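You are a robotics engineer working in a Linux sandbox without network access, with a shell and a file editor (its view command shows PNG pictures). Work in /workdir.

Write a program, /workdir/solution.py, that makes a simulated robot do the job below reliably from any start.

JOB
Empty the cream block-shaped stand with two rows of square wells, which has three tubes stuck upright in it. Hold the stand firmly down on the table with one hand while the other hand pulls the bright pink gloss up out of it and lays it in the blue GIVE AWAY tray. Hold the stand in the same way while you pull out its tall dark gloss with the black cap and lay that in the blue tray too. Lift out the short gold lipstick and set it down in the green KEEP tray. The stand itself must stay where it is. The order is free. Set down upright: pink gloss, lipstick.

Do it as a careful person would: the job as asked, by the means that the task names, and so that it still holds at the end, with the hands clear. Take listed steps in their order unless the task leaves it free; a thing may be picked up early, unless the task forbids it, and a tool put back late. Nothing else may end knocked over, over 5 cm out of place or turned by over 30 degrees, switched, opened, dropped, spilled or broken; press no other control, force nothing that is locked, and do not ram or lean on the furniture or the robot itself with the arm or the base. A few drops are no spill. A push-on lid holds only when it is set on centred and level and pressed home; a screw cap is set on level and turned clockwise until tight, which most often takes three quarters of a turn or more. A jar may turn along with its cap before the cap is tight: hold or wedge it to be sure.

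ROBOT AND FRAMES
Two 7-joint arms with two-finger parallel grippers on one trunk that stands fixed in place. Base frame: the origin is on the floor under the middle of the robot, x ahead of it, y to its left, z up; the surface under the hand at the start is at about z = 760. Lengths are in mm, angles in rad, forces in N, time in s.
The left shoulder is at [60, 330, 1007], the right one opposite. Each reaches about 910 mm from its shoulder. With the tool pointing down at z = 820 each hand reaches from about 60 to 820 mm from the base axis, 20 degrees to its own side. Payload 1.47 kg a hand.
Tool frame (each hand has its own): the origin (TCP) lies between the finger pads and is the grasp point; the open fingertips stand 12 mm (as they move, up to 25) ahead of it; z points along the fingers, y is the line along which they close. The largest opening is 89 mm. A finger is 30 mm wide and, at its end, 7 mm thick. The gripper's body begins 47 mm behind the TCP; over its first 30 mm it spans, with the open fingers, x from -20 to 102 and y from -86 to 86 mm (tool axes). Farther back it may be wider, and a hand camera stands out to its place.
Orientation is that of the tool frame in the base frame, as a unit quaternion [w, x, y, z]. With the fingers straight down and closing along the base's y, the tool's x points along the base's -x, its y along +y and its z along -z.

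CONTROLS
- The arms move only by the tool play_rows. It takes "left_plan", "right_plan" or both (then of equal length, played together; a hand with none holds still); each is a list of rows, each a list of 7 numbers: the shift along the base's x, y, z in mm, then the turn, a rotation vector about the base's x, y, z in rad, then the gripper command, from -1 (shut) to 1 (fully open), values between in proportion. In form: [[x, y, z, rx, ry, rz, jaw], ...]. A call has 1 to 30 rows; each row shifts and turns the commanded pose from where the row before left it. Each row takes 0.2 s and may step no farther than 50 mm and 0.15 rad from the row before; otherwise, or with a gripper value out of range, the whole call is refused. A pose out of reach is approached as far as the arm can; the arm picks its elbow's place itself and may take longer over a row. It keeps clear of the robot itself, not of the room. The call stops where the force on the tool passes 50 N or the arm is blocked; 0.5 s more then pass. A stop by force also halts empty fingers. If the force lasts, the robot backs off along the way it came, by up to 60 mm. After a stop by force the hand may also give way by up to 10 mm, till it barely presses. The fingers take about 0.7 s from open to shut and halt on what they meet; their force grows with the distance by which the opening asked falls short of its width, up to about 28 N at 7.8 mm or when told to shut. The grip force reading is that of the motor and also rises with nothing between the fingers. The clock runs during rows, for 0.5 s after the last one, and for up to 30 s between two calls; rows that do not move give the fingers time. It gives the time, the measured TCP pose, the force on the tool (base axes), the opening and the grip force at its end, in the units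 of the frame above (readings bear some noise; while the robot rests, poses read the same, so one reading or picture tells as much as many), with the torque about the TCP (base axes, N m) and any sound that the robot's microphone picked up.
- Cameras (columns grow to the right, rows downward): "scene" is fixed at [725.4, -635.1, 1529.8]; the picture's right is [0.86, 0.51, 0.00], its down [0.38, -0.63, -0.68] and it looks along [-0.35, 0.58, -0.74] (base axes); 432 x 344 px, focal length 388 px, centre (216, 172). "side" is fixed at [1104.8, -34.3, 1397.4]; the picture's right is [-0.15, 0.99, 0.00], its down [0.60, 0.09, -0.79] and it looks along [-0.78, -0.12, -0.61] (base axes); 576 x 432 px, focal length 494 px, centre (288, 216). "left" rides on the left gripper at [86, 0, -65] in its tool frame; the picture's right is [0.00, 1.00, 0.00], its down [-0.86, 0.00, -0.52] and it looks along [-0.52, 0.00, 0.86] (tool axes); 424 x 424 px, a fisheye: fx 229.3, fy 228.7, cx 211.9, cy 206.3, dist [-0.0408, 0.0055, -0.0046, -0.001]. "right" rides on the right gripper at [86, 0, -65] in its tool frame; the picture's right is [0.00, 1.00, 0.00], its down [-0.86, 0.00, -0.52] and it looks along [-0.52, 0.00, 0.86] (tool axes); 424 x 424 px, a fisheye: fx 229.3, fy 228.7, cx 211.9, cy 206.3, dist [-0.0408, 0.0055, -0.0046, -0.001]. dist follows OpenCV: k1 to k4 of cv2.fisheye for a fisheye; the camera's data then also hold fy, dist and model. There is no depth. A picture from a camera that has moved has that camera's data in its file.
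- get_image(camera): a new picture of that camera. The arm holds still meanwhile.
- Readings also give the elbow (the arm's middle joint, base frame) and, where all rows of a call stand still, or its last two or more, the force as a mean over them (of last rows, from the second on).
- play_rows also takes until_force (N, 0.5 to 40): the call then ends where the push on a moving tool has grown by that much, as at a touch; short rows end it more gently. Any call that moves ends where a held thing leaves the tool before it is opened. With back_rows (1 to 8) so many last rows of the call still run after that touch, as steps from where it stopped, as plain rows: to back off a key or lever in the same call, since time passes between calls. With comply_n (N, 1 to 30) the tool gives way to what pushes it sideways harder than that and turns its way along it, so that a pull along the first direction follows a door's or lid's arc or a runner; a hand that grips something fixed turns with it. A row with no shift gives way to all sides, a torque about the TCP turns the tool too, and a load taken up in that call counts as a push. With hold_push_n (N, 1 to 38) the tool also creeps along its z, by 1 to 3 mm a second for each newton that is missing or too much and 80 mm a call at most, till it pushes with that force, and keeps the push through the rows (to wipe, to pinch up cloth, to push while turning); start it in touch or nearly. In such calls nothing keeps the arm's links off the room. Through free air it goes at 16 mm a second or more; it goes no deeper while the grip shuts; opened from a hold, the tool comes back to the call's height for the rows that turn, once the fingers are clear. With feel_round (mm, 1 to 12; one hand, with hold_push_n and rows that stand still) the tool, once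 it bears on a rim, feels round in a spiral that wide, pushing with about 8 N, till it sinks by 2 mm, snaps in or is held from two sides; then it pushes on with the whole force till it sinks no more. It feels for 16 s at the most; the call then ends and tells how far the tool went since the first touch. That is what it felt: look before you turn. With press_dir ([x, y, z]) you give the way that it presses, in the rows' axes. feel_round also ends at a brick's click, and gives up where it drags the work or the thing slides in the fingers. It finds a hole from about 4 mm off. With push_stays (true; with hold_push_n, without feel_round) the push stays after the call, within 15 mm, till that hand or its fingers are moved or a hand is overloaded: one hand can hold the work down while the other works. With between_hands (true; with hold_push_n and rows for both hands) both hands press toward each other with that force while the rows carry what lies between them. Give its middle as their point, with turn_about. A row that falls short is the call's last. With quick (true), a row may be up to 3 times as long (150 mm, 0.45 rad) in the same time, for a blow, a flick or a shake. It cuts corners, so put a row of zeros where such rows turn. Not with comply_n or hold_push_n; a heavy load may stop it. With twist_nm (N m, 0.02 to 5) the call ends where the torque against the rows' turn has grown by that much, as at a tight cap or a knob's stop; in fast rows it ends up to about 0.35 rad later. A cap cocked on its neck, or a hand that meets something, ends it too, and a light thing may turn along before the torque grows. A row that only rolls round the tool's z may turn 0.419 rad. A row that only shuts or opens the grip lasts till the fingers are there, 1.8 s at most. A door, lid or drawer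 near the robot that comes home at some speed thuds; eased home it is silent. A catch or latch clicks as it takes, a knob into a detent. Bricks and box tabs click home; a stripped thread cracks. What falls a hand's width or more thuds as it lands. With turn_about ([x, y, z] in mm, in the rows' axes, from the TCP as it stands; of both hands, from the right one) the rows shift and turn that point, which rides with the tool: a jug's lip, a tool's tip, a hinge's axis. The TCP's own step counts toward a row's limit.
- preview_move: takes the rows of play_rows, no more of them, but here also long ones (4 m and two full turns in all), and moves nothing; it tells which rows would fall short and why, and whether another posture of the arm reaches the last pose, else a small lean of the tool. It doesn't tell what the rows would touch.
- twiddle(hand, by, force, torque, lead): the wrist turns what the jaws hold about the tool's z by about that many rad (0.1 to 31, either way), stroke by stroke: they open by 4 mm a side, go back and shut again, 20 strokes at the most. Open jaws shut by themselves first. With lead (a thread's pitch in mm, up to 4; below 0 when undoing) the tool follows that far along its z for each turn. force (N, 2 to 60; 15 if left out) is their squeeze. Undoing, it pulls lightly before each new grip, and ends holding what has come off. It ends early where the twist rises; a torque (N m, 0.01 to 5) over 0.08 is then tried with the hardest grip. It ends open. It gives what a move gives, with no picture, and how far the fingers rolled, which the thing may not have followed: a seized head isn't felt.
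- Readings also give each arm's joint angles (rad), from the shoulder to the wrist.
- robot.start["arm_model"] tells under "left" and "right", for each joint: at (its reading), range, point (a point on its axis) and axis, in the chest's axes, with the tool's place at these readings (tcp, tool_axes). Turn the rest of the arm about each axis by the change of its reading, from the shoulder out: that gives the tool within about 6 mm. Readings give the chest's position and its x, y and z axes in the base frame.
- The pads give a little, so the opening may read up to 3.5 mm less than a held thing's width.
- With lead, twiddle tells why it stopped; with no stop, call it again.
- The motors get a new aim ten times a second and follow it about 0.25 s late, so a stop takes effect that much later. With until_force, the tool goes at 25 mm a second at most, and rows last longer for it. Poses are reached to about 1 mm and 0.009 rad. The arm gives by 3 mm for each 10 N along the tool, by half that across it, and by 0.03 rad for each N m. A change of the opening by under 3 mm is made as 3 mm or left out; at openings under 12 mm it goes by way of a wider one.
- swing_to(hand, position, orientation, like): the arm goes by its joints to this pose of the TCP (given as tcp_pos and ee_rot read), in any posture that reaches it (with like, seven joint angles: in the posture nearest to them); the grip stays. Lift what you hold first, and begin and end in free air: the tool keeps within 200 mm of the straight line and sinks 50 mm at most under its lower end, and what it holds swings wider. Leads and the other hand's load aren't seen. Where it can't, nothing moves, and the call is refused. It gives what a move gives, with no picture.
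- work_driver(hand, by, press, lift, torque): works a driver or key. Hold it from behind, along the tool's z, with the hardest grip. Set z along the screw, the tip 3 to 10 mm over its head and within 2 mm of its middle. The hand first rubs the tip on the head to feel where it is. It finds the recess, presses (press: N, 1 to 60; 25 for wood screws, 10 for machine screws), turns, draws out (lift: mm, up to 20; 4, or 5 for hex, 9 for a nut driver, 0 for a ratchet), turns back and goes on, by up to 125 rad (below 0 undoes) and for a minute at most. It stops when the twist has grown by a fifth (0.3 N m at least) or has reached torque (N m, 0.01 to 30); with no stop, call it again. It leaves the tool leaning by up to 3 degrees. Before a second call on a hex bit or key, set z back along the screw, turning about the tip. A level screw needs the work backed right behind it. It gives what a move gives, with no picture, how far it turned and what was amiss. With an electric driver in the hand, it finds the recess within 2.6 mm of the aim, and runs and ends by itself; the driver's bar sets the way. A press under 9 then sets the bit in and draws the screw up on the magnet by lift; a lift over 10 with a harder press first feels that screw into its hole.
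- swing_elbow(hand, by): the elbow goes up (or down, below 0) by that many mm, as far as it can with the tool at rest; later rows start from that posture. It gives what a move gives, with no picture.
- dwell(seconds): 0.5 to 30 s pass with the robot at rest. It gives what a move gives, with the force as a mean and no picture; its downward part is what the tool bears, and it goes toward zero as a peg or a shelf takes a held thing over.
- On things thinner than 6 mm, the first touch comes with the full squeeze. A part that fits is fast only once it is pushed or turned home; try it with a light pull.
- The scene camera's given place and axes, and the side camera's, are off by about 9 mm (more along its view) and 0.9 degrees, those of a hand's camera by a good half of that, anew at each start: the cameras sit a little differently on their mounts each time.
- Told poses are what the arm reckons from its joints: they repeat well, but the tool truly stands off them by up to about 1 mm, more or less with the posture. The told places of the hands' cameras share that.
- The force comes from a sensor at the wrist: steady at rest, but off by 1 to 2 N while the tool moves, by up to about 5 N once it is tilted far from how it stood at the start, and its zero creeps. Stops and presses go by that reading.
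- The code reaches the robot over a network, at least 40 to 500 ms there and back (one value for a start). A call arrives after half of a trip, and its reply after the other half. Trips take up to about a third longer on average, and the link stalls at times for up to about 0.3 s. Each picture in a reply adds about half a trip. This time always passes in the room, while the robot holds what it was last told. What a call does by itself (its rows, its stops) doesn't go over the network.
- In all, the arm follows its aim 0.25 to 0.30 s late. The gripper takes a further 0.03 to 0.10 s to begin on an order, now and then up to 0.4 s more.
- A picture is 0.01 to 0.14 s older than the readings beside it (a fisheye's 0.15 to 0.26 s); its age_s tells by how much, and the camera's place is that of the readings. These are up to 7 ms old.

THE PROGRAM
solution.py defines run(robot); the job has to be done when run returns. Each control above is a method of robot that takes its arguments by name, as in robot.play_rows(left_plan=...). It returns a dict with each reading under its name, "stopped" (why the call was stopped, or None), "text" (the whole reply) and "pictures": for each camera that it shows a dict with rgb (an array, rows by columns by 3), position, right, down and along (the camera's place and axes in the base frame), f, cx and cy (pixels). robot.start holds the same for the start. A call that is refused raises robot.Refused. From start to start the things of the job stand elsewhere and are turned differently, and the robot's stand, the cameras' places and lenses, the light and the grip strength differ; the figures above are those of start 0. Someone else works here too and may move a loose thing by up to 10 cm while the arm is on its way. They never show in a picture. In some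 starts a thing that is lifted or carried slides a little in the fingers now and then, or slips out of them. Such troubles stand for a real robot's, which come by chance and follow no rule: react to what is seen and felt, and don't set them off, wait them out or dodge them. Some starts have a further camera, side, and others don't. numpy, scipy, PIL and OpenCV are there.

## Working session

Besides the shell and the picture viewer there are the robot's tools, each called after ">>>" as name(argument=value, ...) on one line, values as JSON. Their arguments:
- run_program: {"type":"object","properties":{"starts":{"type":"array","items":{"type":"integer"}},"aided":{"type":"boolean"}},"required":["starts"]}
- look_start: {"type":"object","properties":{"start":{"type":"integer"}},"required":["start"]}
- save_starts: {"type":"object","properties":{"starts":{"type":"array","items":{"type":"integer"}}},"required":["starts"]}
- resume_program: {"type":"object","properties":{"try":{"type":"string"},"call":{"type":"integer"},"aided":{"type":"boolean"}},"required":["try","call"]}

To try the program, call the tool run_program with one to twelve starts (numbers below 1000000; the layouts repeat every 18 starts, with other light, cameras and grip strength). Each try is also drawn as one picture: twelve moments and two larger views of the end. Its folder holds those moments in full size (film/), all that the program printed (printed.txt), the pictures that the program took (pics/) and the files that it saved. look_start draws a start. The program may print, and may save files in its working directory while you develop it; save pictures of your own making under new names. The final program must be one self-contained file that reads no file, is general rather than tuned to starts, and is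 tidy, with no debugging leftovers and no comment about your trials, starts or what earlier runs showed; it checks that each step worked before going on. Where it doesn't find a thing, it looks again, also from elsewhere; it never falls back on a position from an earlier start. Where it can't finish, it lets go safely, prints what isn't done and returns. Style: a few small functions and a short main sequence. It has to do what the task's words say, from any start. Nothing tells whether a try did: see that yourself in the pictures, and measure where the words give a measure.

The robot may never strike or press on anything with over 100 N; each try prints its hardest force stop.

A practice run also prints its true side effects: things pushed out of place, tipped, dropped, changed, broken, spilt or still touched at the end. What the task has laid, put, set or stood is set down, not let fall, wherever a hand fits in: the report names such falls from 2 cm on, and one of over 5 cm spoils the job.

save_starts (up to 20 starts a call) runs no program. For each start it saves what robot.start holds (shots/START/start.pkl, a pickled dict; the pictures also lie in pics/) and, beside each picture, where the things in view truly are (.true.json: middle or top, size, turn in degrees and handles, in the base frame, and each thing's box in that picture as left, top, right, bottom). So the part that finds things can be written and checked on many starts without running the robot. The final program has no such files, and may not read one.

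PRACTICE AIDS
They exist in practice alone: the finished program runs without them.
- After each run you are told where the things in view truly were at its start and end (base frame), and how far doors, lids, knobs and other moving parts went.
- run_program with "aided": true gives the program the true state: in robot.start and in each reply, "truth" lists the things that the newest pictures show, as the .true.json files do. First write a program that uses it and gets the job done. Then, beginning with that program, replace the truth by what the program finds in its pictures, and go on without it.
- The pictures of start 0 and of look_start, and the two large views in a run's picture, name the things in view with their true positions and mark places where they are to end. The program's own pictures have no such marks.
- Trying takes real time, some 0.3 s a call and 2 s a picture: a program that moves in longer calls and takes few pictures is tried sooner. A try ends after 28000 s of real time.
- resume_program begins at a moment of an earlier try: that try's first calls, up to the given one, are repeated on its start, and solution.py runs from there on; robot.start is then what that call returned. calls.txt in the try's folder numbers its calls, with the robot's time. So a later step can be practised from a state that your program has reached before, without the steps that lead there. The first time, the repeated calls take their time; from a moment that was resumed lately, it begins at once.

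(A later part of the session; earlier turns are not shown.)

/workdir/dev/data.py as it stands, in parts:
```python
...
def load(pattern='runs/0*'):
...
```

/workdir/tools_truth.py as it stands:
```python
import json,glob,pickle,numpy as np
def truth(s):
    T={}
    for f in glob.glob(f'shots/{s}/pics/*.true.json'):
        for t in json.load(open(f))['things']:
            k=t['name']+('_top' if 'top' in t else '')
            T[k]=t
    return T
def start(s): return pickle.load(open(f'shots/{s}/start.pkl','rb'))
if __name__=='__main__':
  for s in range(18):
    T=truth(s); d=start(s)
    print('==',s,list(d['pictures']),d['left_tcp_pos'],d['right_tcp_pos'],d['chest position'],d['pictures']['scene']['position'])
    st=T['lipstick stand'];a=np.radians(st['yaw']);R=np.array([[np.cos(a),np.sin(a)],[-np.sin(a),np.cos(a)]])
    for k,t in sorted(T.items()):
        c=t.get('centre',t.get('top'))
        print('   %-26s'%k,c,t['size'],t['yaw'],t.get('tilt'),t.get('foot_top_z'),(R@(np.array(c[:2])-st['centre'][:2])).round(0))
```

```bash
cd /workdir; cat src/p2_vision.py
```

```text
# ---------------------------------------------------------------- vision

View = namedtuple("View", "picture position axes rgb")      # axes: right, down and along
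MAP_STEP = 2.0                                              # mm per pixel of a map of the table


def make_view(picture, mount, white):
    """A picture with the camera's mounting error (turn, shift) and colour cast taken out."""
    axes = np.array([picture["right"], picture["down"], picture["along"]])
    return View(picture, picture["position"] + mount[3:] @ axes, turn(mount[:3]) @ axes,
                ((picture["rgb"] + 8.0) / white).astype(np.float32))


def sample(view, image, points):
    """What an image of the view's size shows at points of the room; zero outside it."""
    lens = view.picture
    x, y, z = np.moveaxis((points - view.position) @ view.axes.T, -1, 0)
    if "dist" in lens:
        angle = np.arctan2(np.hypot(x, y), z)
        scale = angle * np.polyval([*lens["dist"][::-1], 1], angle ** 2) / (np.hypot(x, y) + 1e-9)
    else:
        scale = 1 / np.maximum(z, 1e-3)
    columns, rows = (np.float32(c + f * scale * d).reshape(-1, z.shape[-1]) for c, f, d in (
        (lens["cx"], lens["f"], x), (lens["cy"], lens.get("fy", lens["f"]), y)))
    return cv2.remap(image, columns, rows, cv2.INTER_LINEAR).reshape(z.shape + image.shape[2:])


def ramp(value, low, high):
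    return np.clip((value - low) / (high - low), 0, 1)


def likeness(view, colour):
    """How much each pixel looks like a colour, from 0 to 1."""
    r, g, b = np.moveaxis(np.log(view.rgb), -1, 0)
    if colour == "pink":
        return ramp(r - g, 0.4, 0.8) * ramp(b - g, 0.15, 0.4)
    if colour == "gold":
        glare = ramp(view.picture["rgb"][..., 1], 235.0, 250.0)
        return np.maximum(ramp(g - b, 0.15, 0.35) * ramp(r - g, 0.45, 0.3), glare, dtype=np.float32)
    if colour == "cream":
        return ramp(r - b, 0.55, 0.4)
    if colour == "black":
        return ramp(r, -0.2, -0.7) * ramp(r - g, 0.3, 0.15)
    tint = ramp(b - r, 0.1, 0.2) if colour == "blue" else ramp(g - (r + b) / 2, 0.02, 0.06)
    return tint * ramp(g, -1.0, -0.7)


def lightness(view):
    """Cream stands out most from the red-brown table in green and blue."""
    return np.log(view.rgb[..., 1] + view.rgb[..., 2] + 0.2)


def map_points(around, z):
    """A level grid round a place, or over the whole work area."""
    x0, x1, y0, y1 = (230, 950, -560, 560) if around is None else (
        np.repeat(around[:2], 2) + [-230, 230, -230, 230])
    x, y = np.meshgrid(np.arange(x0, x1, MAP_STEP), np.arange(y0, y1, MAP_STEP))
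    return np.dstack([x, y, np.full_like(x, z)])


def stencil(yaw):
    """Coordinates along and across a turned thing, for the pixels of a filter kernel."""
    steps = MAP_STEP * np.arange(-58, 59)
    grid = np.dstack([*np.meshgrid(steps, steps), np.zeros((117, 117))])
    return np.moveaxis(to_local((0, 0, yaw), grid), -1, 0)


def mean_under(image, kernel):
    return cv2.filter2D(image, -1, np.float32(kernel / kernel.sum()), borderType=cv2.BORDER_CONSTANT)


def best_place(points, score_at):
    """The highest score over the map and all yaws, and its place (x, y, yaw)."""
    best = (-np.inf, None)
    for yaw in np.radians(range(0, 180, 3)):
        _, score, _, (column, row) = cv2.minMaxLoc(score_at(yaw))
        if score > best[0]:
            best = (score, np.array([*points[row, column, :2], yaw]))
    return best


def find_stand(view, around=None):
    """Search for the grid of thin light lines that the stand's walls make."""
    points = map_points(around, STAND_TOP)
    light, cream = (sample(view, image, points) for image in (lightness(view), likeness(view, "cream")))

    def lines(normal):
        shift = 6 / MAP_STEP * heading(normal)[:2]
        beside = [cv2.warpAffine(light, np.c_[np.eye(2), s], light.shape[::-1]) for s in (shift, -shift)]
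        return np.tanh((light - np.maximum(*beside)) / 0.15).clip(-0.2)

    def score_at(yaw):
        u, v = stencil(yaw)
        inside = (abs(u) < STAND_HALF[0] + 1) & (abs(v) < STAND_HALF[1] + 1)
        du, dv = (abs((w + PITCH / 2) % PITCH - PITCH / 2) for w in (u, v))
        return (mean_under(lines(yaw), inside * (dv > 5) * ramp(du, 1.5, 0.5))
                + mean_under(lines(yaw + np.pi / 2), inside * (du > 5) * ramp(dv, 1.5, 0.5))
                + mean_under(cream, inside) - 1) / 2

    return best_place(points, score_at)


def find_tray(view, colour, around=None):
    """Search for a tray-sized patch of the colour."""
    points = map_points(around, (TABLE + TRAY_TOP) / 2)
    tinted = sample(view, likeness(view, colour), points)

    def score_at(yaw):
        u, v = stencil(yaw)
        out = np.maximum(abs(u) - TRAY_HALF[0], abs(v) - TRAY_HALF[1])
        return (0.5 * mean_under(tinted, out < 0) + 0.5 * mean_under(tinted, (out < 0) & (out > -16))
                - mean_under(tinted, (out > 0) & (out < 16)))

    return best_place(points, score_at)


def wall_marks(view, stand):
    """Points on the rims of the stand's walls: their rays, each wall's normal and offset, colours."""
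    walls = [((u, v), (1, 0)) for u in range(-3, 4) for v in (-0.5, 0.5)]
    walls += [((u + 0.5, v), (0, 1)) for u in range(-3, 3) for v in (-1, 0, 1)]
    middle, normal = np.array(walls).transpose(1, 0, 2) * [[[PITCH]], [[1]]]
    across, along = np.arange(-14, 14.01, 0.25), np.linspace(-7, 7, 7)
    uv = (middle[:, None, None] + across[:, None, None] * normal[:, None, None]
          + along[:, None] * normal[:, None, None, ::-1])
    profile = sample(view, lightness(view), to_base(stand, uv, STAND_TOP)).mean(2)
    peak = 24 + gaussian_filter1d(profile, 5, order=2)[:, 24:-24].argmin(1)
    level = [profile[np.arange(len(walls)), peak + k] for k in (0, -20, 20)]
    seen = level[0] - np.maximum(level[1], level[2]) > 0.08
    points = to_base(stand, middle + across[peak, None] * normal, STAND_TOP)[seen]
    return (points - view.position) @ view.axes.T, normal[seen], np.sum(middle * normal, 1)[seen], points


def fit_stand(pictures, guesses, mount, white, calibrate=False):
    """Fit the stand's place to one hand's pictures, and the camera's mounting error as well if asked.

    Also gives, for the worst picture, the share of the 32 wall pieces that agree with the fit.
    """
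    freedom = np.repeat([0.005, 4], 3) * calibrate

    def misses(x):
        result = []
        for picture, (rays, normal, offset, _) in zip(pictures, marks):
            axes = np.array([picture["right"], picture["down"], picture["along"]])
            error = mount + freedom * x[3:]
            position, rays = picture["position"] + error[3:] @ axes, rays @ turn(error[:3]) @ axes
            points = position + rays * (STAND_TOP - position[2]) / rays[:, 2:]
            result.append(np.sum(to_local(x[:3], points) * normal, 1) - offset)
        return result

    x = np.r_[guesses[0], np.zeros(6)]
    for _ in range(3):
        views = [make_view(picture, mount + freedom * x[3:], white) for picture in pictures]
        marks = [wall_marks(view, guess) for view, guess in zip(views, guesses)]
        x = least_squares(lambda x: np.r_[np.arcsinh(np.concatenate(misses(x)) / 0.5), x[3:]], x,
                          x_scale="jac").x
        guesses = [x[:3]] * len(pictures)
    return x[:3], mount + freedom * x[3:], min(np.sum(abs(m) < 1.5) for m in misses(x)) / 32


def cap_score(view, tube, feet, axis):
    """How well the view shows the cap's colour within a sharp outline, for a batch of tube poses."""
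    side = np.cross(axis, view.position - feet - tube.length * axis)
    side /= np.linalg.norm(side, axis=-1, keepdims=True) + 1e-9
    frame = np.stack(np.broadcast_arrays(axis, side, np.cross(axis, side)), -2)
    outline = [(tube.length - down, 0) for down in np.linspace(3, tube.cap - 4, 5)]
    outline += [(h, np.pi) for h, _ in outline] + [(tube.length, a) for a in np.linspace(0, np.pi, 8)]
    height, angle = np.array(outline).T
    inner, outer = (feet[:, None] + np.c_[height + (height == tube.length) * out / 2,
                                          (tube.radius + out) * heading(angle)[:, :2]] @ frame
                    for out in (-2, 2))
    colours = np.log(view.rgb)
    contrast = np.linalg.norm(sample(view, colours, inner) - sample(view, colours, outer), axis=-1)
    return np.mean(sample(view, likeness(view, tube.colour), inner) * ramp(contrast, 0.05, 0.4), 1)


def locate_tube(views, tube, guesses, reach):
    """The best place for the foot of a standing tube within reach of any guess, and its score."""
    steps = np.linspace(-reach, reach, 2 * reach + 1)
    feet = (np.array(guesses)[:, None] + list(product(steps, steps, [0]))).reshape(-1, 3)
    scores = np.mean([cap_score(view, tube, feet, UP) for view in views], 0)
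    near_best = scores >= scores.max() - 0.03
    near_best &= np.linalg.norm(feet - feet[scores.argmax()], axis=1) < 5
    return scores.max(), feet[near_best].mean(0)
```

```bash
cd /workdir; cat src/p3_arm.py src/p4_plan.py
```

```text
# ---------------------------------------------------------------- arms

class Arm:
    """One arm with its gripper and camera. Both arms share the newest readings."""

    def __init__(self, robot, side, readings):
        self.robot, self.side, self.readings = robot, side, readings
        self.chain = Chain(robot.start, side)
        self.outward = 1 if side == "left" else -1
        self.other = None
        self.opening = FULL_OPENING
        self.pressing = None                # direction of a press on the stand
        self.tube, self.load = None, None   # what it carries
        self.mount, self.white, self.calibrated = np.zeros(6), np.full(3, 200.0), False
        p, R = np.array([[330.0, 430 * self.outward, 1080]]), tool_axes(np.pi, 0.0)[None]
        self.home = Pose(p[0], R[0], self.chain.solve(p, R)[0][0])

    def read(self, name):
        return np.array(self.readings[f"{self.side}_{name}"])

    @property
    def pose(self):
        return Pose(self.read("tcp_pos"), Rotation.from_quat(np.roll(self.read("ee_rot"), -1)).as_matrix(),
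                    self.read("joint angles"))

    def balls(self, pose=None, opening=None):
        hand = hand_balls(self.opening if opening is None else opening)
        return self.chain.balls((pose or self.pose).q[None], hand)[0]

    def play(self, rows, **options):
        """Play rows of shifts and turns, let the arm settle, and tell why it was stopped, if it was."""
        rows = [[*map(float, row), 2 * self.opening / FULL_OPENING - 1] for row in [*rows, *np.zeros((2, 6))]]
        for first in range(0, len(rows), 30):
            self.readings.update(self.robot.play_rows(**{f"{self.side}_plan": rows[first:first + 30]}, **options))
            if self.readings["stopped"]:
                break
        return self.readings["stopped"]

    def line(self, p, R=None, step=40):
        now = self.pose
        shift, spin = p - now.p, np.zeros(3) if R is None else turn_between(now.R, R)
        count = int(max(np.linalg.norm(shift) / step, np.linalg.norm(spin) / 0.12)) + 1
        return [np.r_[shift, spin] / count] * count

    def move(self, p, R=None, step=40, **options):
        """Go straight to a pose; it is a setback to be stopped or to fall short."""
        stopped = self.play(self.line(p, R, step), **options)
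        if stopped or np.linalg.norm(self.pose.p - p) > 6:
            raise Setback(f"the {self.side} hand did not get where it should ({stopped or 'out of reach'})")

    def touch_down(self, lowest, force):
        """Sink slowly until something bears the tool, and tell whether anything did."""
        return bool(self.play(self.line(np.r_[self.pose.p[:2], lowest], step=1.5), until_force=force))

    def grip(self, opening):
        if opening != self.opening:
            self.opening = opening
            self.play([np.zeros(6)])

    def press(self):
        """Press down and keep pressing. The arm yields away from its shoulder, so it aims a little inward."""
        inward = (self.chain.points[0] - self.pose.p) * [1, 1, 0]
        self.pressing = 0.35 * inward / np.linalg.norm(inward) - UP
        self.play(np.zeros((4, 6)), hold_push_n=HOLD_FORCE, press_dir=self.pressing.tolist(), push_stays=True)

    def rise(self):
        """Back out of a press the way it came, and go straight up to where the arm may swing."""
        if self.pressing is not None:
            self.play([np.r_[-7 * self.pressing, 0, 0, 0]] * 4)
            self.pressing = None
        if self.pose.p[2] < TRAVEL - 5:
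            self.play(self.line(np.r_[self.pose.p[:2], TRAVEL], step=25))

    def at_least(self, pose, height):
        p = np.r_[pose.p[:2], max(pose.p[2], height)]
        return Pose(p, pose.R, self.chain.solve(p[None], pose.R[None], pose.q[None])[0][0])

    def find_way(self, start, goal, others):
        """Poses to swing through, up to the goal or to over it if it is low; none if no way is clear."""
        end = self.at_least(goal, TRAVEL)
        q = (start.q + end.q) / 2
        p, R, _, _ = self.chain.forward(q[None])
        for stops in ([end], [self.at_least(Pose(p[0], R[0], q), TRAVEL + 60), end], [self.home, end]):
            q = np.array([pose.q for pose in [start, *stops]])
            balls = self.chain.balls(np.linspace(q[:-1], q[1:], 15).reshape(-1, 7), hand_balls(self.opening))
            if gap_to_balls(balls, others).min() > 5 and (balls @ [0, 0, 1, -1]).min() > CARRY + 30:
                return stops
        return []

    def travel(self, goal):
        """Go to a pose from anywhere."""
        self.rise()
        stops = self.find_way(self.pose, goal, self.other.balls())
        for stop in stops:
            self.readings.update(self.robot.swing_to(
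                hand=self.side, position=stop.p.tolist(), like=stop.q.tolist(),
                orientation=np.roll(Rotation.from_matrix(stop.R).as_quat(), 1).tolist()))
            if self.readings["stopped"]:
                break
        if not stops or self.readings["stopped"]:
            raise Setback(f"the {self.side} arm found no clear way")
        if goal.p[2] < TRAVEL:
            self.move(goal.p, goal.R)

    def park(self):
        if np.linalg.norm(self.pose.p - self.home.p) > 5:
            self.travel(self.home)

    def look(self):
        self.readings.update(self.robot.dwell(seconds=0.5))
        picture = self.robot.get_image(camera=self.side)["pictures"][self.side]
        return make_view(picture, self.mount, self.white)

    def look_at(self, target, viewpoints, least_lean=0.0):
        """Take a picture for each viewpoint in reach: a roll, and where the target is in the tool frame."""
        self.other.park()
        azimuth = np.arctan2(*(self.chain.points[0] - target)[1::-1])
        leans, views = np.arange(least_lean, 1.1, 0.15), []
        for roll, in_tool in viewpoints:
            R = tool_axes(azimuth, leans, roll)
            p = target - R @ np.array(in_tool, float)
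            p[:, 2] = np.maximum(p[:, 2], CARRY + 70)
            for _, pose in reachable(self, p, R, leans ** 2, 40)[:1]:
                self.travel(pose)
                views.append(self.look())
        return views


def make_arms(robot):
    readings = dict(robot.start)
    right, left = Arm(robot, "right", readings), Arm(robot, "left", readings)
    right.other, left.other = left, right
    return right, left


def park_both(arms):
    """Park the arms. One that holds the stand goes last, unless it is in the other's way."""
    first, second = sorted(arms, key=lambda arm: (arm.pressing is not None, arm.outward * arm.pose.p[1]))
    with suppress(Setback):
        first.park()
    second.park()
    first.park()


# ---------------------------------------------------------------- planning

Plan = namedtuple("Plan", "cost tube arm grasp route hold hold_on")
NO_PLAN = Plan(np.inf, *[None] * 6)


def load_of(tube, grasp):
    """Balls that fill a held tube, from its foot to its top, in the tool frame."""
    centres = tube.foot + np.outer(np.linspace(0, tube.length, 10), tube.axis)
    return np.c_[(centres - grasp.p) @ grasp.R, np.full(10, tube.radius + 1)]


def way_out(R):
    """The steepest direction in which fingers with these tool axes slide off a tube."""
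    return unit(UP - R[..., 2, 1:2] * R[..., 1])


def reachable(arm, p, R, cost, rise):
    """Those tool poses that the arm reaches on a vertical way, as (cost, pose), best first."""
    keep = np.isfinite(cost)
    if not keep.any():
        return []
    p, R, cost = p[keep], R[keep], cost[keep]
    q, strain = arm.chain.solve(p, R)
    cost = cost + np.maximum(strain, arm.chain.solve(p + rise * UP, R, q)[1])
    cost += shortfall((arm.chain.link_balls(q) @ [0, 0, 1, -1]).min(1) - TABLE, 60, 130)
    return [(cost[i], Pose(p[i], R[i], q[i])) for i in np.argsort(cost) if np.isfinite(cost[i])]


def grasp_options(arm, tube, blocks):
    """Ways to take a tube. The fingers close across it, and the tool leans from its axis about that line."""
    standing = tube.axis[2] > 0.8
    leans = [0, 15, -15, 30, -30, 45, 60, 72] if standing else [55, 65, 75, 85, -55, -65, -75]
    heights = (58, tube.length - 16) if standing else np.linspace(40, tube.length - 8, 4)
    azimuth, lean, height = np.array(list(product(np.radians(range(0, 360, 15)), np.radians(leans), heights))).T
    slope = np.arctan2(tube.axis[1], tube.axis[0])
    R = tool_axes(slope, np.arccos(tube.axis[2])) @ TOOL_DOWN @ tool_axes(azimuth, lean)
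    level = abs(R[:, 2, 1]) < (0.45 if standing else 0.3)
    R, lean, height = R[level], lean[level], height[level]
    centre = tube.foot + np.outer(height, tube.axis)
    p = centre - 10 * R[:, :, 2]
    if not standing:
        tips = posed(hand_balls(2 * tube.radius), p, R) @ [0, 0, 1, -1]
        p += way_out(R) * np.maximum(centre[:, 2] - tube.radius + 1.5 - tips.min(1), 0)[:, None]
    gap = np.minimum.reduce([gap_to_blocks(posed(hand_balls(opening), p + back * way_out(R), R), blocks)
                             for opening, back in ((2 * tube.radius, 0), (TUBE_OPENING, 0), (TUBE_OPENING, 25))])
    cost = shortfall(gap, 3, 8) + 0.4 * lean ** 2 if standing else shortfall(gap, -1, 1) + abs(abs(lean) - 1.25)
    cost += 0.01 * abs(height - 58) + 0.3 * tube.tries * np.random.default_rng(tube.tries).random(len(p))
    return reachable(arm, p, R, cost, CARRY - FLOOR)


def hold_options(arm, stand, blocks):
    """Ways to press the shut fingertips on a crossing of the stand's inner walls."""
    azimuth, lean, roll, along = np.array(list(product(
        np.radians(range(0, 360, 20)), np.radians([20, 35, 50, 62]), np.radians([0, 180, 90, -90]),
        PITCH * np.arange(-2, 3)))).T
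    R = tool_axes(azimuth, lean, roll)
    tip = np.c_[np.round(-15 * np.cos(roll)), np.round(-7 * np.sin(roll)), np.full(len(R), 25)]
    p = to_base(stand, np.c_[along, 0 * along], STAND_TOP) - (R @ tip[..., None])[..., 0]
    balls = posed(hand_balls(0), p, R)
    upper = balls[:, hand_balls(0)[:, 2] < -20]
    gap = np.minimum(gap_to_blocks(balls, blocks) - 5,
                     gap_to_blocks(upper, [Block(stand, STAND_HALF, 0, STAND_TOP)]))
    cost = (shortfall(gap, 2, 12) + 0.3 * lean ** 2 + 0.25 * np.sin(roll) ** 2
            + 0.05 * (along / PITCH) ** 2)
    return reachable(arm, p, R, cost, 100)


def plan_route(arm, grasp, load, goals, blocks, others):
    """The best way from a grasp to standing the load at a goal: up, aside, over the goal, down."""
    if not goals:
        return np.inf, None
    axis = grasp.R @ (load[-1, :3] - load[0, :3])
    upright = Rotation.align_vectors([UP], [axis])[0].as_matrix() @ grasp.R
    asides = [np.zeros(3), *(120 * heading(np.radians(range(0, 360, 45))))]
    goal, yaw, aside = map(np.array, zip(*product(goals, np.radians(range(-150, 151, 30)), asides)))
    R = turn(np.outer(yaw, UP)) @ upright
    down = goal - R @ load[0, :3]
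    over = down + (CARRY - FLOOR) * UP
    lifted = np.tile([*grasp.p[:2], over[0, 2]], (len(R), 1))
    level = np.tile(grasp.R, (len(R), 1, 1))
    stops = [(np.tile(grasp.p, (len(R), 1)), level), (lifted, level), (lifted + aside, level),
             (over, R), (down, R)]
    hand = hand_balls(TUBE_OPENING)
    alive, q = np.arange(len(R)), np.tile(grasp.q, (len(R), 1))
    worst, postures = np.zeros(len(R)), []
    for (p0, R0), (p1, R1), count in zip(stops, stops[1:], (3, 3, 9, 3)):
        for share in np.linspace(0, 1, count + 1)[1:]:
            p = (p0 + share * (p1 - p0))[alive]
            Rs = (turn(share * turn_between(R0, R1)) @ R0)[alive]
            q[alive], strain = arm.chain.solve(p, Rs, q[alive])
            balls = arm.chain.balls(q[alive], np.vstack([load, hand]))
            cost = (strain + shortfall(gap_to_balls(balls, others), 8, 30)
                    + shortfall(gap_to_blocks(balls[:, len(load):], blocks), 6, 14))
            worst[alive] = np.maximum(worst[alive], cost)
            alive = alive[np.isfinite(cost)]
            if not len(alive):
                return np.inf, None
        postures.append(q.copy())
    total = worst + 0.05 * yaw ** 2 + 0.1 * aside.any(1)
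    best = total.argmin()
    return total[best], [Pose(p[best], R[best], q[best]) for (p, R), q in zip(stops[1:], postures)]


def pairings(arm, grasps, holds):
    """Grasps with a hold of the other hand that leaves them room, as (cost, grasp, hold), best first."""
    costs = np.array([cost for cost, _ in holds])
    holding = arm.other.chain.balls(np.array([hold.q for _, hold in holds]), hand_balls(0))
    pairs = []
    for cost, grasp in grasps:
        pulling = raised(arm.balls(grasp, TUBE_OPENING), (0, 55, 110))
        total = cost + costs + shortfall(gap_to_balls(holding, pulling), 8, 30)
        pairs += [(total[i], grasp, holds[i][1]) for i in np.argsort(total)[:2] if np.isfinite(total[i])]
    return sorted(pairs, key=lambda pair: pair[0])


def plan_move(scene, tube, arm, hold_on):
    """How one arm takes a tube to its tray, while the other holds the stand or stays parked."""
    other, blocks = arm.other, scene.blocks(but=tube)
    grasps = grasp_options(arm, tube, blocks)[:80]
    if tube.needs_hold and tube.state == "in stand":
        holds = hold_options(other, scene.stand, scene.blocks(stand=False))[:400]
        pairs = pairings(arm, grasps, holds) if holds else []
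    else:
        pairs = [(cost, grasp, None) for cost, grasp in grasps]
    best = NO_PLAN
    for cost, grasp, hold in pairs[:60]:
        if cost + 0.2 >= best.cost:
            break
        holding, parked = other.balls(hold or other.home, 0), other.balls(other.home)
        if not (arm.find_way(arm.home, grasp, holding + [0, 0, 0, 10])
                and other.find_way(other.home, hold or other.home, arm.balls(arm.home))):
            continue
        extra, route = plan_route(arm, grasp, load_of(tube, grasp), scene.spots(tube), blocks,
                                  holding if hold_on else parked)
        if cost + extra < best.cost:
            best = Plan(cost + extra, tube, arm, grasp, route, hold, hold_on)
    return best
```

```bash
cd /workdir; cat src/p5_task.py; cat dev/logger.py
```

```text
# ---------------------------------------------------------------- what lies where

WIDE_VIEW = [(0.0, (-25, 0, 310))]
CLOSE_VIEWS = [(-1.7, (30, 0, 160)), (0.0, (-10, 0, 200)), (1.7, (60, 0, 160))]
WIDE_TARGETS = [(540, -200), (540, 170), (430, -380), (430, 360), (680, -20), (420, 10)]


class Scene:
    """The places of the stand, the trays and the tubes as they were last seen."""

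    def __init__(self):
        self.stand, self.trays, self.tubes = None, {}, make_tubes()

    def having(self, *states):
        return [tube for tube in self.tubes if tube.state in states]

    def blocks(self, but=None, stand=True):
        """What the hands have to keep clear of."""
        blocks = [Block(self.stand, STAND_HALF, 0, STAND_TOP)] if stand else []
        for place, side in product(self.trays.values(), np.array([(1, 0), (-1, 0), (0, 1), (0, -1)])):
            middle = to_base(place, side * np.subtract(TRAY_HALF, 3.5), 0)
            blocks.append(Block((*middle[:2], place[2]), np.where(side, 3.5, TRAY_HALF), 0, TRAY_TOP))
        for tube in self.having("in stand", "astray", "done"):
            if tube is not but:
                x, y, z = tube.length * tube.axis
                place = (*tube.middle()[:2], np.arctan2(y, x))
                top = tube.foot[2] + max(z, 0) + tube.radius * np.hypot(*tube.axis[:2])
                blocks.append(Block(place, (np.hypot(x, y) / 2, 0), tube.radius, top))
        return blocks

    def wells(self):
        return to_base(self.stand, PITCH * np.array(list(product(np.arange(-2.5, 3), (-0.5, 0.5)))), FLOOR)

    def spots(self, tube):
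        """Free places for a tube in its tray."""
        spots = to_base(self.trays[tube.tray], [(-42, 0), (42, 0)] if tube.tray == "blue" else [(0, 0)], FLOOR)
        return [spot for spot in spots if all(np.linalg.norm(spot - t.foot) > 40 for t in self.having("done"))]

    def shift_stand(self, place):
        for tube in self.having("in stand"):
            tube.foot = to_base(place, to_local(self.stand, tube.foot), tube.foot[2])
        self.stand = place

    def shift_tray(self, colour, place):
        old = self.trays.get(colour, place)
        self.trays[colour] = place = alike(place, old)
        for tube in self.having("done"):
            if tube.tray == colour and np.linalg.norm(place[:2] - old[:2]) > 15:
                tube.foot = to_base(place, to_local(old, tube.foot), tube.foot[2])


def alike(place, old):
    """The same place with its yaw, which is known only up to half a turn, nearest to the old one."""
    return np.r_[place[:2], old[2] + (place[2] - old[2] + np.pi / 2) % np.pi - np.pi / 2]


def search_wide(arms, pictures, what, find):
    """Find a thing in the overview pictures, and add more of them until it shows well."""
    for x, y in WIDE_TARGETS:
        if (x, y) not in pictures:
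            pictures[x, y] = arms[y > 0].look_at(np.array([x, y, TABLE]), WIDE_VIEW, least_lean=0.3)
        if (x, y) == WIDE_TARGETS[0]:
            continue
        found = [find(make_view(view.picture, arms[y > 0].mount, arms[y > 0].white))
                 for (_, y), views in pictures.items() for view in views]
        score, place = max(found, key=lambda pair: pair[0], default=(0, None))
        note("wide " + what, score, place)
        if score > 0.5:
            return place
    if score > 0.35:
        return place
    raise Setback(f"the {what} is nowhere to be seen")


def measure_stand(arm, rough):
    """Look at the stand from three sides to learn its place and how the hand's camera sits and tints."""
    views = arm.look_at(np.r_[rough[:2], STAND_TOP], CLOSE_VIEWS)
    found = [find_stand(view, rough) for view in views]
    if len(views) < 2:
        return rough, []
    if min(score for score, _ in found) < 0.3:
        raise Setback("the stand is not where it was seen")
    pictures = [view.picture for view in views]
    stand, mount, agreeing = fit_stand(pictures, [alike(place, rough) for _, place in found],
                                       arm.mount, arm.white, calibrate=not arm.calibrated)
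    note("measure", arm.side, stand, mount * [1000, 1000, 1000, 1, 1, 1], agreeing)
    if agreeing < 0.6:
        raise Setback("the pictures of the stand do not agree")
    views = [make_view(picture, mount, 1.0) for picture in pictures]
    rims = np.vstack([sample(view, view.rgb, wall_marks(view, stand)[3]) for view in views])
    arm.mount, arm.white, arm.calibrated = mount, np.percentile(rims, 70, axis=0), True
    return stand, [make_view(picture, arm.mount, arm.white) for picture in pictures]


def find_stray(arms, scene, tube):
    if tube.foot is None:
        raise Setback(f"the {tube.name} is nowhere to be seen")
    views = arms[int(tube.foot[1] > 0)].look_at(np.r_[tube.foot[:2], STAND_TOP], CLOSE_VIEWS)
    score, foot = locate_tube(views, tube, [tube.foot], 12)
    note("stray", tube.name, score, foot)
    tube.state = "done" if score > tube.least_score else "lost"
    if tube.state == "lost":
        raise Setback(f"the {tube.name} is nowhere to be seen")


def survey(arms, scene):
    """Find the stand, the trays and every tube that is not in a hand."""
    park_both(arms)
    pictures = {}
    stand, views = search_wide(arms, pictures, "stand", find_stand), []
    for arm in arms[::-1]:
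        stand, close = measure_stand(arm, stand)
        views += close
    scene.stand = stand
    for colour in ("blue", "green"):
        scene.shift_tray(colour, search_wide(arms, pictures, f"{colour} tray", partial(find_tray, colour=colour)))
    for tube in scene.having("in stand", "astray", "done", "lost"):
        score, foot = locate_tube(views, tube, scene.wells(), 1)
        note("well", tube.name, score, foot)
        if score > tube.least_score:
            tube.foot, tube.axis, tube.state = min(scene.wells(), key=lambda w: np.linalg.norm(w - foot)), UP, "in stand"
        else:
            find_stray(arms, scene, tube)
    park_both(arms)


# ---------------------------------------------------------------- the steps

def choose_move(arms, scene):
    """The best next move. The stand is let go before the gloss is down only if nothing else works."""
    for hold_on in (True, False):
        best = NO_PLAN
        for arm, tube in product(arms, scene.having("astray", "in stand")):
            best = min(best, plan_move(scene, tube, arm, hold_on), key=lambda plan: plan.cost)
            if best.cost < 0.6:
                break
        if np.isfinite(best.cost):
            return best
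    raise Setback("no tube can be reached safely")


def recheck_stand(arm, scene):
    """Look whether the stand is still in its place, and take note of a slight shift."""
    place, _, agreeing = fit_stand([arm.look().picture], [scene.stand], arm.mount, arm.white)
    note("recheck", arm.side, agreeing, place - scene.stand)
    if agreeing < 0.2 or np.any(abs(place - scene.stand) > [6, 6, 0.07]):
        raise Setback("the stand has been moved")
    scene.shift_stand(place)


def hold_stand(arm, hold, scene):
    """Press the shut fingertips down on the stand's inner walls, and leave them pressing."""
    planned = scene.stand
    arm.grip(0)
    arm.travel(hold._replace(p=hold.p + 100 * UP))
    recheck_stand(arm, scene)
    p = to_base(scene.stand, to_local(planned, hold.p), hold.p[2])
    arm.move(p + 9 * UP, hold.R, step=5, until_force=5)
    if not arm.touch_down(p[2] - 7, 4):
        raise Setback("the stand is not under the holding hand")
    arm.press()
    note("hold", arm.read("force"), arm.pose.p - p)


def check_hold(arm):
    if arm.read("force")[2] < 0.6 * HOLD_FORCE:
        raise Setback("the stand is not held down")


def check_grip(arm, tube):
    """Take note of whether the tube is between the fingers; it is a setback if not."""
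    if abs(arm.read("gripper_width") - 2 * tube.radius) < 3.5:
        arm.tube, tube.state = tube, "in hand"
    else:
        if arm.tube:
            tube.foot = np.r_[arm.pose.p[:2], FLOOR]
        arm.tube, tube.state = None, "lost"
        arm.grip(TUBE_OPENING)
        raise Setback(f"the {tube.name} is not between the fingers")


def take_tube(plan, scene):
    """Line up on the tube, shut the fingers round it and pull it straight up."""
    arm, tube, grasp = plan.arm, plan.tube, plan.grasp
    planned, arm.load = tube.foot, load_of(tube, grasp)
    tube.tries += 1
    if plan.hold:
        hold_stand(arm.other, plan.hold, scene)
    arm.grip(TUBE_OPENING)
    arm.travel(plan.route[0])
    arm.move(grasp.p + 65 * way_out(grasp.R), grasp.R)
    if tube.state == "in stand":
        recheck_stand(arm, scene)
    p = grasp.p + tube.foot - planned
    arm.move(p + 55 * way_out(grasp.R), grasp.R)
    arm.move(p, grasp.R, step=5, until_force=5)
    if plan.hold:
        check_hold(arm.other)
    arm.grip(0)
    note("grip", arm.read("gripper_width"), arm.read("force"), arm.other.read("force"))
    check_grip(arm, tube)
    arm.move(np.r_[p[:2], plan.route[0].p[2]], step=12)
    check_grip(arm, tube)
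    if not plan.hold_on:
        arm.other.park()


def route_from_here(arm, scene):
    """A route to the tray for the tube in the hand, if need be with the other arm out of the way."""
    for _ in range(2):
        _, route = plan_route(arm, arm.pose, arm.load, scene.spots(arm.tube), scene.blocks(), arm.other.balls())
        if route:
            return route
        arm.other.park()
    raise Setback(f"there is no way to the {arm.tube.tray} tray")


def carry_to_tray(arm, route, scene):
    """Carry the tube to over its tray, follow the tray if it has been moved, and give the pose to end in."""
    tube = arm.tube
    for _ in range(3):
        for stop in route[:3]:
            arm.move(stop.p, stop.R, step=25)
        check_grip(arm, tube)
        old = scene.trays[tube.tray]
        score, place = find_tray(arm.look(), tube.tray, old)
        note("tray look", tube.tray, score, alike(place, old) - old)
        if score < 0.15:
            break
        if np.all(abs(alike(place, old) - old) < ([15, 15, 0.2] if score > 0.45 else [35, 35, 0.4])):
            return route[3]
        if score < 0.45:
            break
        scene.shift_tray(tube.tray, place)
        route = route_from_here(arm, scene)
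    raise Setback(f"the {tube.tray} tray is not where it was")


def set_down(arm, down):
    """Lower the tube until it stands, let go, and look whether it stays standing."""
    tube = arm.tube
    arm.move(down.p + 30 * UP, down.R, step=5, until_force=4)
    touched = arm.touch_down(down.p[2] - 8, 3)
    check_grip(arm, tube)
    note("set down", touched, arm.pose.p - down.p, arm.other.read("force"))
    if not touched:
        raise Setback(f"the {tube.name} did not meet the floor of the tray")
    tube.foot = np.r_[(arm.pose.p + arm.pose.R @ arm.load[0, :3])[:2], FLOOR]
    arm.grip(TUBE_OPENING)
    arm.tube, tube.axis, tube.state = None, UP, "lost"
    arm.move(down.p + 75 * UP, step=15)
    score, foot = locate_tube([arm.look()], tube, [tube.foot], 6)
    note("check", tube.name, score, foot - tube.foot)
    if score < tube.least_score:
        raise Setback(f"the {tube.name} is not seen standing in the tray")
    tube.state = "done"


def move_tubes(arms, scene):
    for arm in arms:
        if arm.tube:
            set_down(arm, carry_to_tray(arm, route_from_here(arm, scene), scene))
            park_both(arms)
    while scene.having("in stand", "astray"):
        plan = choose_move(arms, scene)
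        note("plan", plan.tube.name, plan.arm.side, plan.cost, plan.hold_on)
        take_tube(plan, scene)
        set_down(plan.arm, carry_to_tray(plan.arm, plan.route, scene))
        park_both(arms)


def run(robot):
    arms, scene = make_arms(robot), Scene()
    for _ in range(ATTEMPTS):
        try:
            survey(arms, scene)
            if len(scene.having("done")) == len(scene.tubes):
                print("Done: the stand is empty and all three tubes are in their trays.")
                return
            move_tubes(arms, scene)
        except (Setback, robot.Refused) as setback:
            print(f"Setback: {setback}")
    print("Not done")


# ======== development logger (not part of the final program)
import pickle, time, traceback
np.set_printoptions(precision=2, suppress=True, linewidth=200)
LOG = []
KEYS = {'lipstick stand': 'stand', 'give away tray': 'blue', 'keep tray': 'green', 'berry lip gloss': 'dark', 'berry lip gloss wand': 'darkcap',
        'fuchsia lip gloss': 'pink', 'fuchsia lip gloss wand': 'pinkcap', 'scarlet lipstick': 'gold', 'scarlet lipstick cap': 'goldcap'}
STATE = {'clock': 0, 'n': 0, 'truth': {}}
SHOW = ('plan', 'stray')
def note(*a):
    if a[0] in SHOW: print('[%d %.0fs]' % (STATE['n'], STATE['clock']), *[round(float(x), 2) if isinstance(x, (float, np.floating)) else x for x in a])
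    LOG.append(('note', a))
class Spy:
    def __init__(s, robot):
        s._r = robot; s.start = robot.start; s.Refused = robot.Refused; s._see(robot.start)
    def _see(s, r):
        for t in r.get('truth', []):
            k = KEYS.get(t['name'])
            if k and ('centre' in t or k in ('blue', 'green')):
                c = np.array(t.get('centre') or np.add(t['top'], [0, 0, 10])); old = STATE['truth'].get(k)
                new = (c, t['yaw'], t.get('tilt', 0))
                if old is not None and ((k in ('stand', 'blue', 'green') and np.linalg.norm(c - old[0]) > 2.5) or abs(new[2] - old[2]) > 1):
                    print('   TRUTH change', STATE['n'], k, old, '->', new)
                STATE['truth'][k] = new
    def __getattr__(s, name):
        f = getattr(s._r, name)
        def call(**k):
            STATE['n'] += 1
            try: r = f(**k)
            except s.Refused as e:
                print('   REFUSED', name, e); raise
            STATE['clock'] = r.get('clock', STATE['clock']); s._see(r)
            extra = [l for l in r['text'].split('\n') if any(w in l for w in ('sound', 'reach', 'short', 'heard', 'slid', 'slip'))]
            if extra or (r['stopped'] and 'as much as was asked' not in r['stopped']): print('   CALL', STATE['n'], name, r['stopped'], extra)
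            LOG.append((name, k, {a: b for a, b in r.items() if a != 'text'}, dict(STATE['truth'])))
            return r
        return call
_run = run
def run(robot):
    t0 = time.process_time()
    try: _run(Spy(robot))
    except Exception: print(traceback.format_exc())
    print('cpu %.0f' % (time.process_time() - t0))
    pickle.dump(LOG, open('log.pkl', 'wb'))
```

```bash
cd /workdir; ls runs/011_start29 runs/011_start29/pics | head -60; cat runs/011_start29/printed.txt | head -60; sed -n 1,200p runs/011_start29/calls.txt | cut -c1-200 | tail -70
```

```text
runs/011_start29:
calls.txt
film
film.png
log.pkl
pics
printed.txt
solution.py

runs/011_start29/pics:
000_left.json
000_left.png
000_right.json
000_right.png
000_scene.json
000_scene.png
000_side.json
000_side.png
006_right.json
006_right.png
011_left.json
011_left.png
016_left.json
016_left.png
021_left.json
021_left.png
026_left.json
026_left.png
034_right.json
034_right.png
040_right.json
040_right.png
046_right.json
046_right.png
059_right.json
059_right.png
071_right.json
071_right.png
078_right.json
078_right.png
087_left.json
087_left.png
099_right.json
099_right.png
114_right.json
114_right.png
118_left.json
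118_left.png
123_left.json
123_left.png
127_left.json
127_left.png
132_left.json
132_left.png
139_right.json
139_right.png
144_right.json
144_right.png
150_right.json
150_right.png
[39 75s] plan gold lipstick right 0.53 True
[64 125s] plan dark gloss right 0.79 True
   TRUTH change 83 dark (array([464., 285., 796.]), 1.0, 0) -> (array([460., 283., 797.]), -2.0, 19)
   TRUTH change 83 darkcap (array([464., 285., 815.]), 1.0, 0) -> (array([455., 280., 815.]), -2.0, 19)
   CALL 83 play_rows stopped in row 9 (right hand): the held thing left the tool; the commanded pose is now the measured one []
Setback: the right hand did not get where it should (stopped in row 9 (right hand): the held thing left the tool; the commanded pose is now the measured one)
[136 282s] stray gold lipstick 0.72 [598.23  -0.05 764.  ]
Setback: the dark gloss is not between the fingers
[192 380s] stray gold lipstick 0.74 [597.73  -0.05 764.  ]
[205 400s] stray dark gloss 0.3 [ 384.23 -255.33  764.  ]
Setback: the dark gloss is nowhere to be seen
[255 488s] stray gold lipstick 0.74 [598.23  -0.05 764.  ]
[268 508s] stray dark gloss 0.28 [ 384.23 -255.33  764.  ]
Setback: the dark gloss is nowhere to be seen
Not done
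cpu 72
131 275.9 s dwell
132 276.1 s get_image
133 279.1 s swing_to
134 280.4 s play_rows
135 281.6 s dwell
136 281.8 s get_image
137 283.4 s play_rows
138 285.9 s swing_to
139 288.5 s play_rows
140 289.8 s play_rows
141 292.6 s play_rows
142 294.3 s play_rows
143 295.8 s play_rows
144 297.3 s swing_to
145 299.0 s swing_to
146 300.2 s dwell
147 300.4 s get_image
148 302.0 s swing_to
149 303.6 s swing_to
150 304.8 s dwell
151 304.9 s get_image
152 310.8 s swing_to
153 312.1 s play_rows
154 313.2 s dwell
155 313.4 s get_image
156 315.0 s play_rows
157 317.9 s swing_to
158 319.2 s dwell
159 319.4 s get_image
160 322.4 s swing_to
161 323.7 s play_rows
162 324.9 s dwell
163 325.0 s get_image
164 328.2 s play_rows
165 331.5 s swing_to
166 335.5 s swing_to
167 337.0 s play_rows
168 338.2 s dwell
169 338.3 s get_image
170 339.9 s play_rows
171 342.9 s swing_to
172 344.2 s play_rows
173 345.3 s dwell
174 345.5 s get_image
175 346.9 s play_rows
176 349.8 s swing_to
177 351.1 s play_rows
178 352.2 s dwell
179 352.4 s get_image
180 360.7 s play_rows
181 365.5 s swing_to
182 366.8 s play_rows
183 368.0 s dwell
184 368.2 s get_image
185 369.8 s play_rows
186 372.6 s swing_to
187 373.8 s dwell
188 374.0 s get_image
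189 377.1 s swing_to
190 378.4 s play_rows
191 379.6 s dwell
192 379.8 s get_image
193 381.4 s play_rows
194 386.2 s swing_to
195 387.6 s play_rows
196 388.7 s dwell
197 388.9 s get_image
198 390.5 s play_rows
199 393.4 s swing_to
200 394.5 s dwell
```

```bash
cd /workdir; cat dev/data.py dev/plantest.py dev/ev_tube.py dev/crops.py dev/sheet.py; cat shots/0/pics/*side*.true.json | head -c 2500
```

```text
"""Pictures of logged runs, with their kind and the truth."""
import glob,pickle,numpy as np,os
def load(pattern='runs/0*'):
    out={}
    for d in sorted(glob.glob(pattern)):
        if not os.path.exists(d+'/log.pkl'): continue
        L=pickle.load(open(d+'/log.pkl','rb')); pics=[]; pend=[]; last={}
        for e in L:
            if e[0]=='get_image':
                side=e[1]['camera']; p=dict(side=side,pic=e[2]['pictures'][side],truth=e[3],run=os.path.basename(d),read=dict(last)); pend.append(p); pics.append(p)
            elif e[0]=='note':
                for p in pend: p['kind']=e[1][0]; p['args']=e[1][1:]; p['group']=id(e)
                pend=[]
            else: last=e[2]
        out[os.path.basename(d)]=[p for p in pics if 'kind' in p]
    return out
def place(T,k):
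    c,yaw,_=T[k]; return np.array([c[0],c[1],np.radians(yaw)%np.pi])
def groups(pics,kind):
    g={}
    for p in pics:
        if p['kind']==kind: g.setdefault(p['group'],[]).append(p)
    return list(g.values())
def perr(a,b): return np.r_[a[:2]-b[:2],np.degrees((a[2]-b[2]+np.pi/2)%np.pi-np.pi/2)]
import sys,time; sys.path[:0]=['.','dev']
from tools_truth import truth,start
from full import *
np.set_printoptions(precision=2,suppress=True,linewidth=170)
class Rb:
    def __init__(s,d): s.start=d
def desc(P):
    z=P.R[:,2]; return 'lean %2.0f az %4.0f camz %4.1f q%s'%(np.degrees(np.arccos(-z[2].clip(-1,1))),np.degrees(np.arctan2(-z[1],-z[0])),P.R[2,0],P.q.round(1))
def setup(n):
    d=start(n);T=truth(n);arms=make_arms(Rb(d));s=Scene()
    pl=lambda t:np.array([*t.get('centre',t.get('top'))[:2],np.radians(t['yaw'])])
    s.stand=pl(T['lipstick stand']); s.trays={'blue':pl(T['give away tray_top']),'green':pl(T['keep tray_top'])}
    for t,w in zip(s.tubes,[(-70,-14),(-70,14),(70,14)]): t.foot=to_base(s.stand,w,FLOOR); t.axis=UP; t.state='in stand'
    return arms,s
def finish(b):
    b.tube.foot=b.route[-1].p+b.route[-1].R@load_of(b.tube,b.grasp)[0,:3]; b.tube.axis=UP; b.tube.state='done'
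if __name__=='__main__':
  for n in map(int,sys.argv[1:]):
    arms,s=setup(n); row=[]
    for a in arms: a.opening=TUBE_OPENING
    while s.having('in stand'):
        t0=time.time()
        try: b=choose_move(arms,s)
        except Setback: row.append('FAIL'); break
        exit_ok=bool(b.arm.find_way(b.route[2],b.arm.home,b.arm.other.balls(b.hold or b.arm.other.home,0)))
        row.append('%s %s %.2f%s%s (%.0fs)'%(b.tube.name[:4],b.arm.side[0],b.cost,'' if b.hold_on else ' EARLY','' if exit_ok else ' NOEXIT',time.time()-t0)); finish(b)
    print(n,' | '.join(row),flush=True)
import sys,time; sys.path[:0]=['dev']
from full import *
from data import *
np.set_printoptions(precision=1,suppress=True,linewidth=200)
D=load(sys.argv[1]); C=pickle.load(open('/tmp/cal.pkl','rb'))
TU={t.name.split()[0]:t for t in make_tubes()}
def V(p): m,w,_=C[p['run'],p['side']]; return make_view(p['pic'],m,w)
for run,pics in D.items():
    row=[]; g=sum(groups(pics,'measure')[:2],[]); sc=Scene(); sc.stand=C[run,'right'][2]
    for k,t in TU.items():
        true=g[-1]['truth'][k][0][:2]; W=sc.wells()
        s,f=locate_tube([V(p) for p in g],t,W,1)
        s2,_=locate_tube([V(p) for p in g],t,[w for w in W if np.linalg.norm(w[:2]-true)>10],1)
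        row.append('%s %.2f(%.2f) %.1f'%(k[0],s,s2,np.linalg.norm(f[:2]-true)))
    for kind in ('line up','check'):
        row.append('|')
        for p in pics:
            if p['kind']==kind:
                k=p['args'][0].split()[0]; true=p['truth'][k][0][:2]
                s,f=locate_tube([V(p)],TU[k],[np.r_[true,FLOOR]],8)
                row.append('%s %.2f %.1f'%(k[0],s,np.linalg.norm(f[:2]-true)))
    print('%3s'%run[9:],'  '.join(row),flush=True)
import sys,time; sys.path[:0]=['dev']
from full import *
from data import *
D=load('runs/0[01][089]*'); C=pickle.load(open('/tmp/cal.pkl','rb'))
def V(p): m,w,_=C[p['run'],p['side']]; return make_view(p['pic'],m,w)
rows=[]
for run in sys.argv[1:]:
    g=sum(groups(D[run],'measure')[:2],[]); a=[];b=[]
    for p in g:
        v=V(p); c=(p['truth']['dark'][0]+p['truth']['gold'][0])/2; c[2]=835
        yy,xx=np.mgrid[:424,:424].astype(np.float32); x,y=sample(v,np.dstack([xx,yy]),c[None])[0]
        cr=lambda im: cv2.resize(cv2.getRectSubPix(np.float32(im),(90,90),(float(x),float(y))),(200,200),interpolation=cv2.INTER_CUBIC)
        a.append(cr(np.float32(v.rgb)[...,::-1]*255)); b.append(cr(np.dstack([likeness(v,'black'),likeness(v,'gold'),likeness(v,'gold')])*255))
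    rows+=[np.hstack(a),np.hstack(b)]
cv2.imwrite('v/a.png',np.vstack(rows).clip(0,255))
import sys; sys.path[:0]=['dev']
from full import *
from data import *
D=load(sys.argv[1]); kind=sys.argv[2]; ims=[]
for run,pics in D.items():
    for p in pics:
        if p['kind']==kind:
            im=cv2.resize(p['pic']['rgb'][...,::-1],(318,318),interpolation=cv2.INTER_AREA); cv2.putText(im,run[9:]+' '+str(p['args'][0])[:5],(4,16),0,.5,(0,255,255),1); ims.append(im)
ims=ims[:16]; ims+=[ims[0]*0]*(-len(ims)%4)
cv2.imwrite('v/a.png',np.vstack([np.hstack(ims[i:i+4]) for i in range(0,len(ims),4)]))
{"time_s": 0.0, "things": [{"name": "lipstick stand", "centre": [388.0, -16.0, 778.0], "size": [171.0, 59.0, 36.0], "yaw": -73.0, "tilt": 0, "foot_top_z": [760.0, 796.0], "box": [311, 223, 409, 265]}, {"name": "fuchsia lip gloss", "centre": [422.0, -79.0, 794.0], "size": [16.0, 16.0, 61.0], "yaw": -28.0, "tilt": 0, "foot_top_z": [764.0, 825.0], "box": [320, 236, 329, 249]}, {"name": "give away tray", "top": [443.0, -289.0, 764.0], "size": [156.0, 100.0], "yaw": -36.0}, {"name": "berry lip gloss", "centre": [381.0, 55.0, 796.0], "size": [15.0, 15.0, 65.0], "yaw": -103.0, "tilt": 0, "foot_top_z": [764.0, 829.0], "box": [393, 226, 404, 242]}, {"name": "keep tray", "top": [665.0, -120.0, 764.0], "size": [156.0, 100.0], "yaw": -90.0}, {"name": "berry lip gloss wand", "centre": [381.0, 55.0, 815.0], "size": [15.0, 15.0, 90.0], "yaw": -103.0, "tilt": 0, "foot_top_z": [770.0, 860.0], "box": [396, 207, 407, 229]}, {"name": "scarlet lipstick cap", "centre": [354.0, 47.0, 817.0], "size": [19.0, 19.0, 46.0], "yaw": -93.0, "tilt": 0, "foot_top_z": [794.0, 840.0], "box": [388, 206, 400, 231]}, {"name": "fuchsia lip gloss wand", "centre": [422.0, -79.0, 812.0], "size": [16.0, 16.0, 84.0], "yaw": -28.0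, "tilt": 0, "foot_top_z": [770.0, 854.0], "box": [320, 216, 330, 238]}, {"name": "give away tray", "centre": [443.0, -289.0, 774.0], "size": [170.0, 115.0, 28.0], "yaw": -36.0, "tilt": 0, "foot_top_z": [760.0, 788.0], "box": [157, 212, 262, 289]}, {"name": "nude lip gloss", "centre": [679.0, -265.0, 767.0], "size": [14.0, 14.0, 78.0], "yaw": -174.0, "tilt": 90, "foot_top_z": [760.0, 774.0], "box": [162, 351, 210, 363]}]}
```

```bash
cd /workdir; python3 - <<'E'
import pickle,numpy as np
L=pickle.load(open('runs/011_start29/log.pkl','rb'))
n=0
for e in L:
    if e[0]=='note':
        if 78<=n<=86: print('note',e[1])
        continue
    n+=1
    if 78<=n<=86:
        r=e[2]; print(n,e[0],{k:(v if k.endswith('plan')==False else (len(v),np.round(v[0],2))) for k,v in e[1].items()}, r.get('right_tcp_pos'), r.get('right_gripper_width'), r.get('right_grasp_force'), r.get('right_force'), r.get('stopped'))
print([k for k in L[5][2]])
E
sed -n 76,86p runs/011_start29/calls.txt
```

```text
78 dwell {'seconds': 0.5} [461.3, 283.6, 896.8] 35.6 0.1 [-0.2, 0.1, 0.0] None
79 get_image {'camera': 'right'} None None None None None
note ('recheck', 'right', np.float64(0.625), array([-1.26464193,  1.2782059 ,  0.01034918]))
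80 play_rows {'right_plan': (3, array([-1.200e-01,  1.200e-01, -1.014e+01,  0.000e+00, -0.000e+00,
        1.000e-02, -1.900e-01]))} [461.1, 283.9, 886.4] 36.0 0.0 [0.0, 0.1, -0.2] None
81 play_rows {'right_plan': (13, array([ 0.01, -0.02, -4.98,  0.  , -0.  , -0.  , -0.19])), 'until_force': 5} [461.5, 284.2, 831.4] 35.6 0.0 [-0.2, -0.2, -0.3] None
82 play_rows {'right_plan': (3, array([ 0.,  0.,  0.,  0.,  0.,  0., -1.]))} [461.2, 284.0, 831.6] 14.8 27.2 [-0.2, -0.2, -0.3] None
note ('grip', array(14.8), array([-0.2, -0.2, -0.3]), array([ 0.2, -0.2, 21.1]))
83 play_rows {'right_plan': (12, array([-0.  , -0.03, 11.61,  0.  ,  0.  ,  0.  , -1.  ]))} [461.4, 283.3, 934.0] 0.0 22.3 [-0.3, 0.1, -0.5] stopped in row 9 (right hand): the held thing left the tool; the commanded pose is now the measured one
84 play_rows {'right_plan': (5, array([ 0.  ,  0.  , 18.67,  0.  ,  0.  ,  0.  , -1.  ]))} [460.6, 283.1, 990.1] 0.0 21.1 [0.0, 0.2, -0.3] None
85 swing_to {'hand': 'right', 'position': [330.0, -430.0, 1080.0], 'like': [-0.3528027632256218, -0.6472528744539489, -0.0007924894388016794, 2.2850363190428347, -0.0004199162361322121, 1.5038409114046967, -0.35352169368842296], 'orientation': [0.0, 1.0, -6.123233995736766e-17, 0.0]} [329.8, -430.4, 1080.0] 0.0 21.2 [-0.2, 0.0, -0.2] None
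86 play_rows {'left_plan': (6, array([ 2.45,  0.03,  7.  ,  0.  ,  0.  ,  0.  , -1.  ]))} [330.3, -430.1, 1080.3] 0.0 21.7 [-0.1, 0.0, -0.3] None
['stopped', 'clock', 'left_tcp_pos', 'left_ee_rot', 'left_force', 'left_moment', 'left_gripper_width', 'left_grasp_force', 'left_joint angles', 'left_elbow', 'right_tcp_pos', 'right_ee_rot', 'right_force', 'right_moment', 'right_gripper_width', 'right_grasp_force', 'right_joint angles', 'right_elbow', 'chest position', 'chest axes', 'truth', 'pictures']
76 173.8 s play_rows
77 175.3 s play_rows
78 176.5 s dwell
79 176.6 s get_image
80 178.0 s play_rows
81 181.3 s play_rows
82 183.0 s play_rows
83 185.3 s play_rows
84 187.0 s play_rows
85 190.6 s swing_to
86 192.6 s play_rows
```

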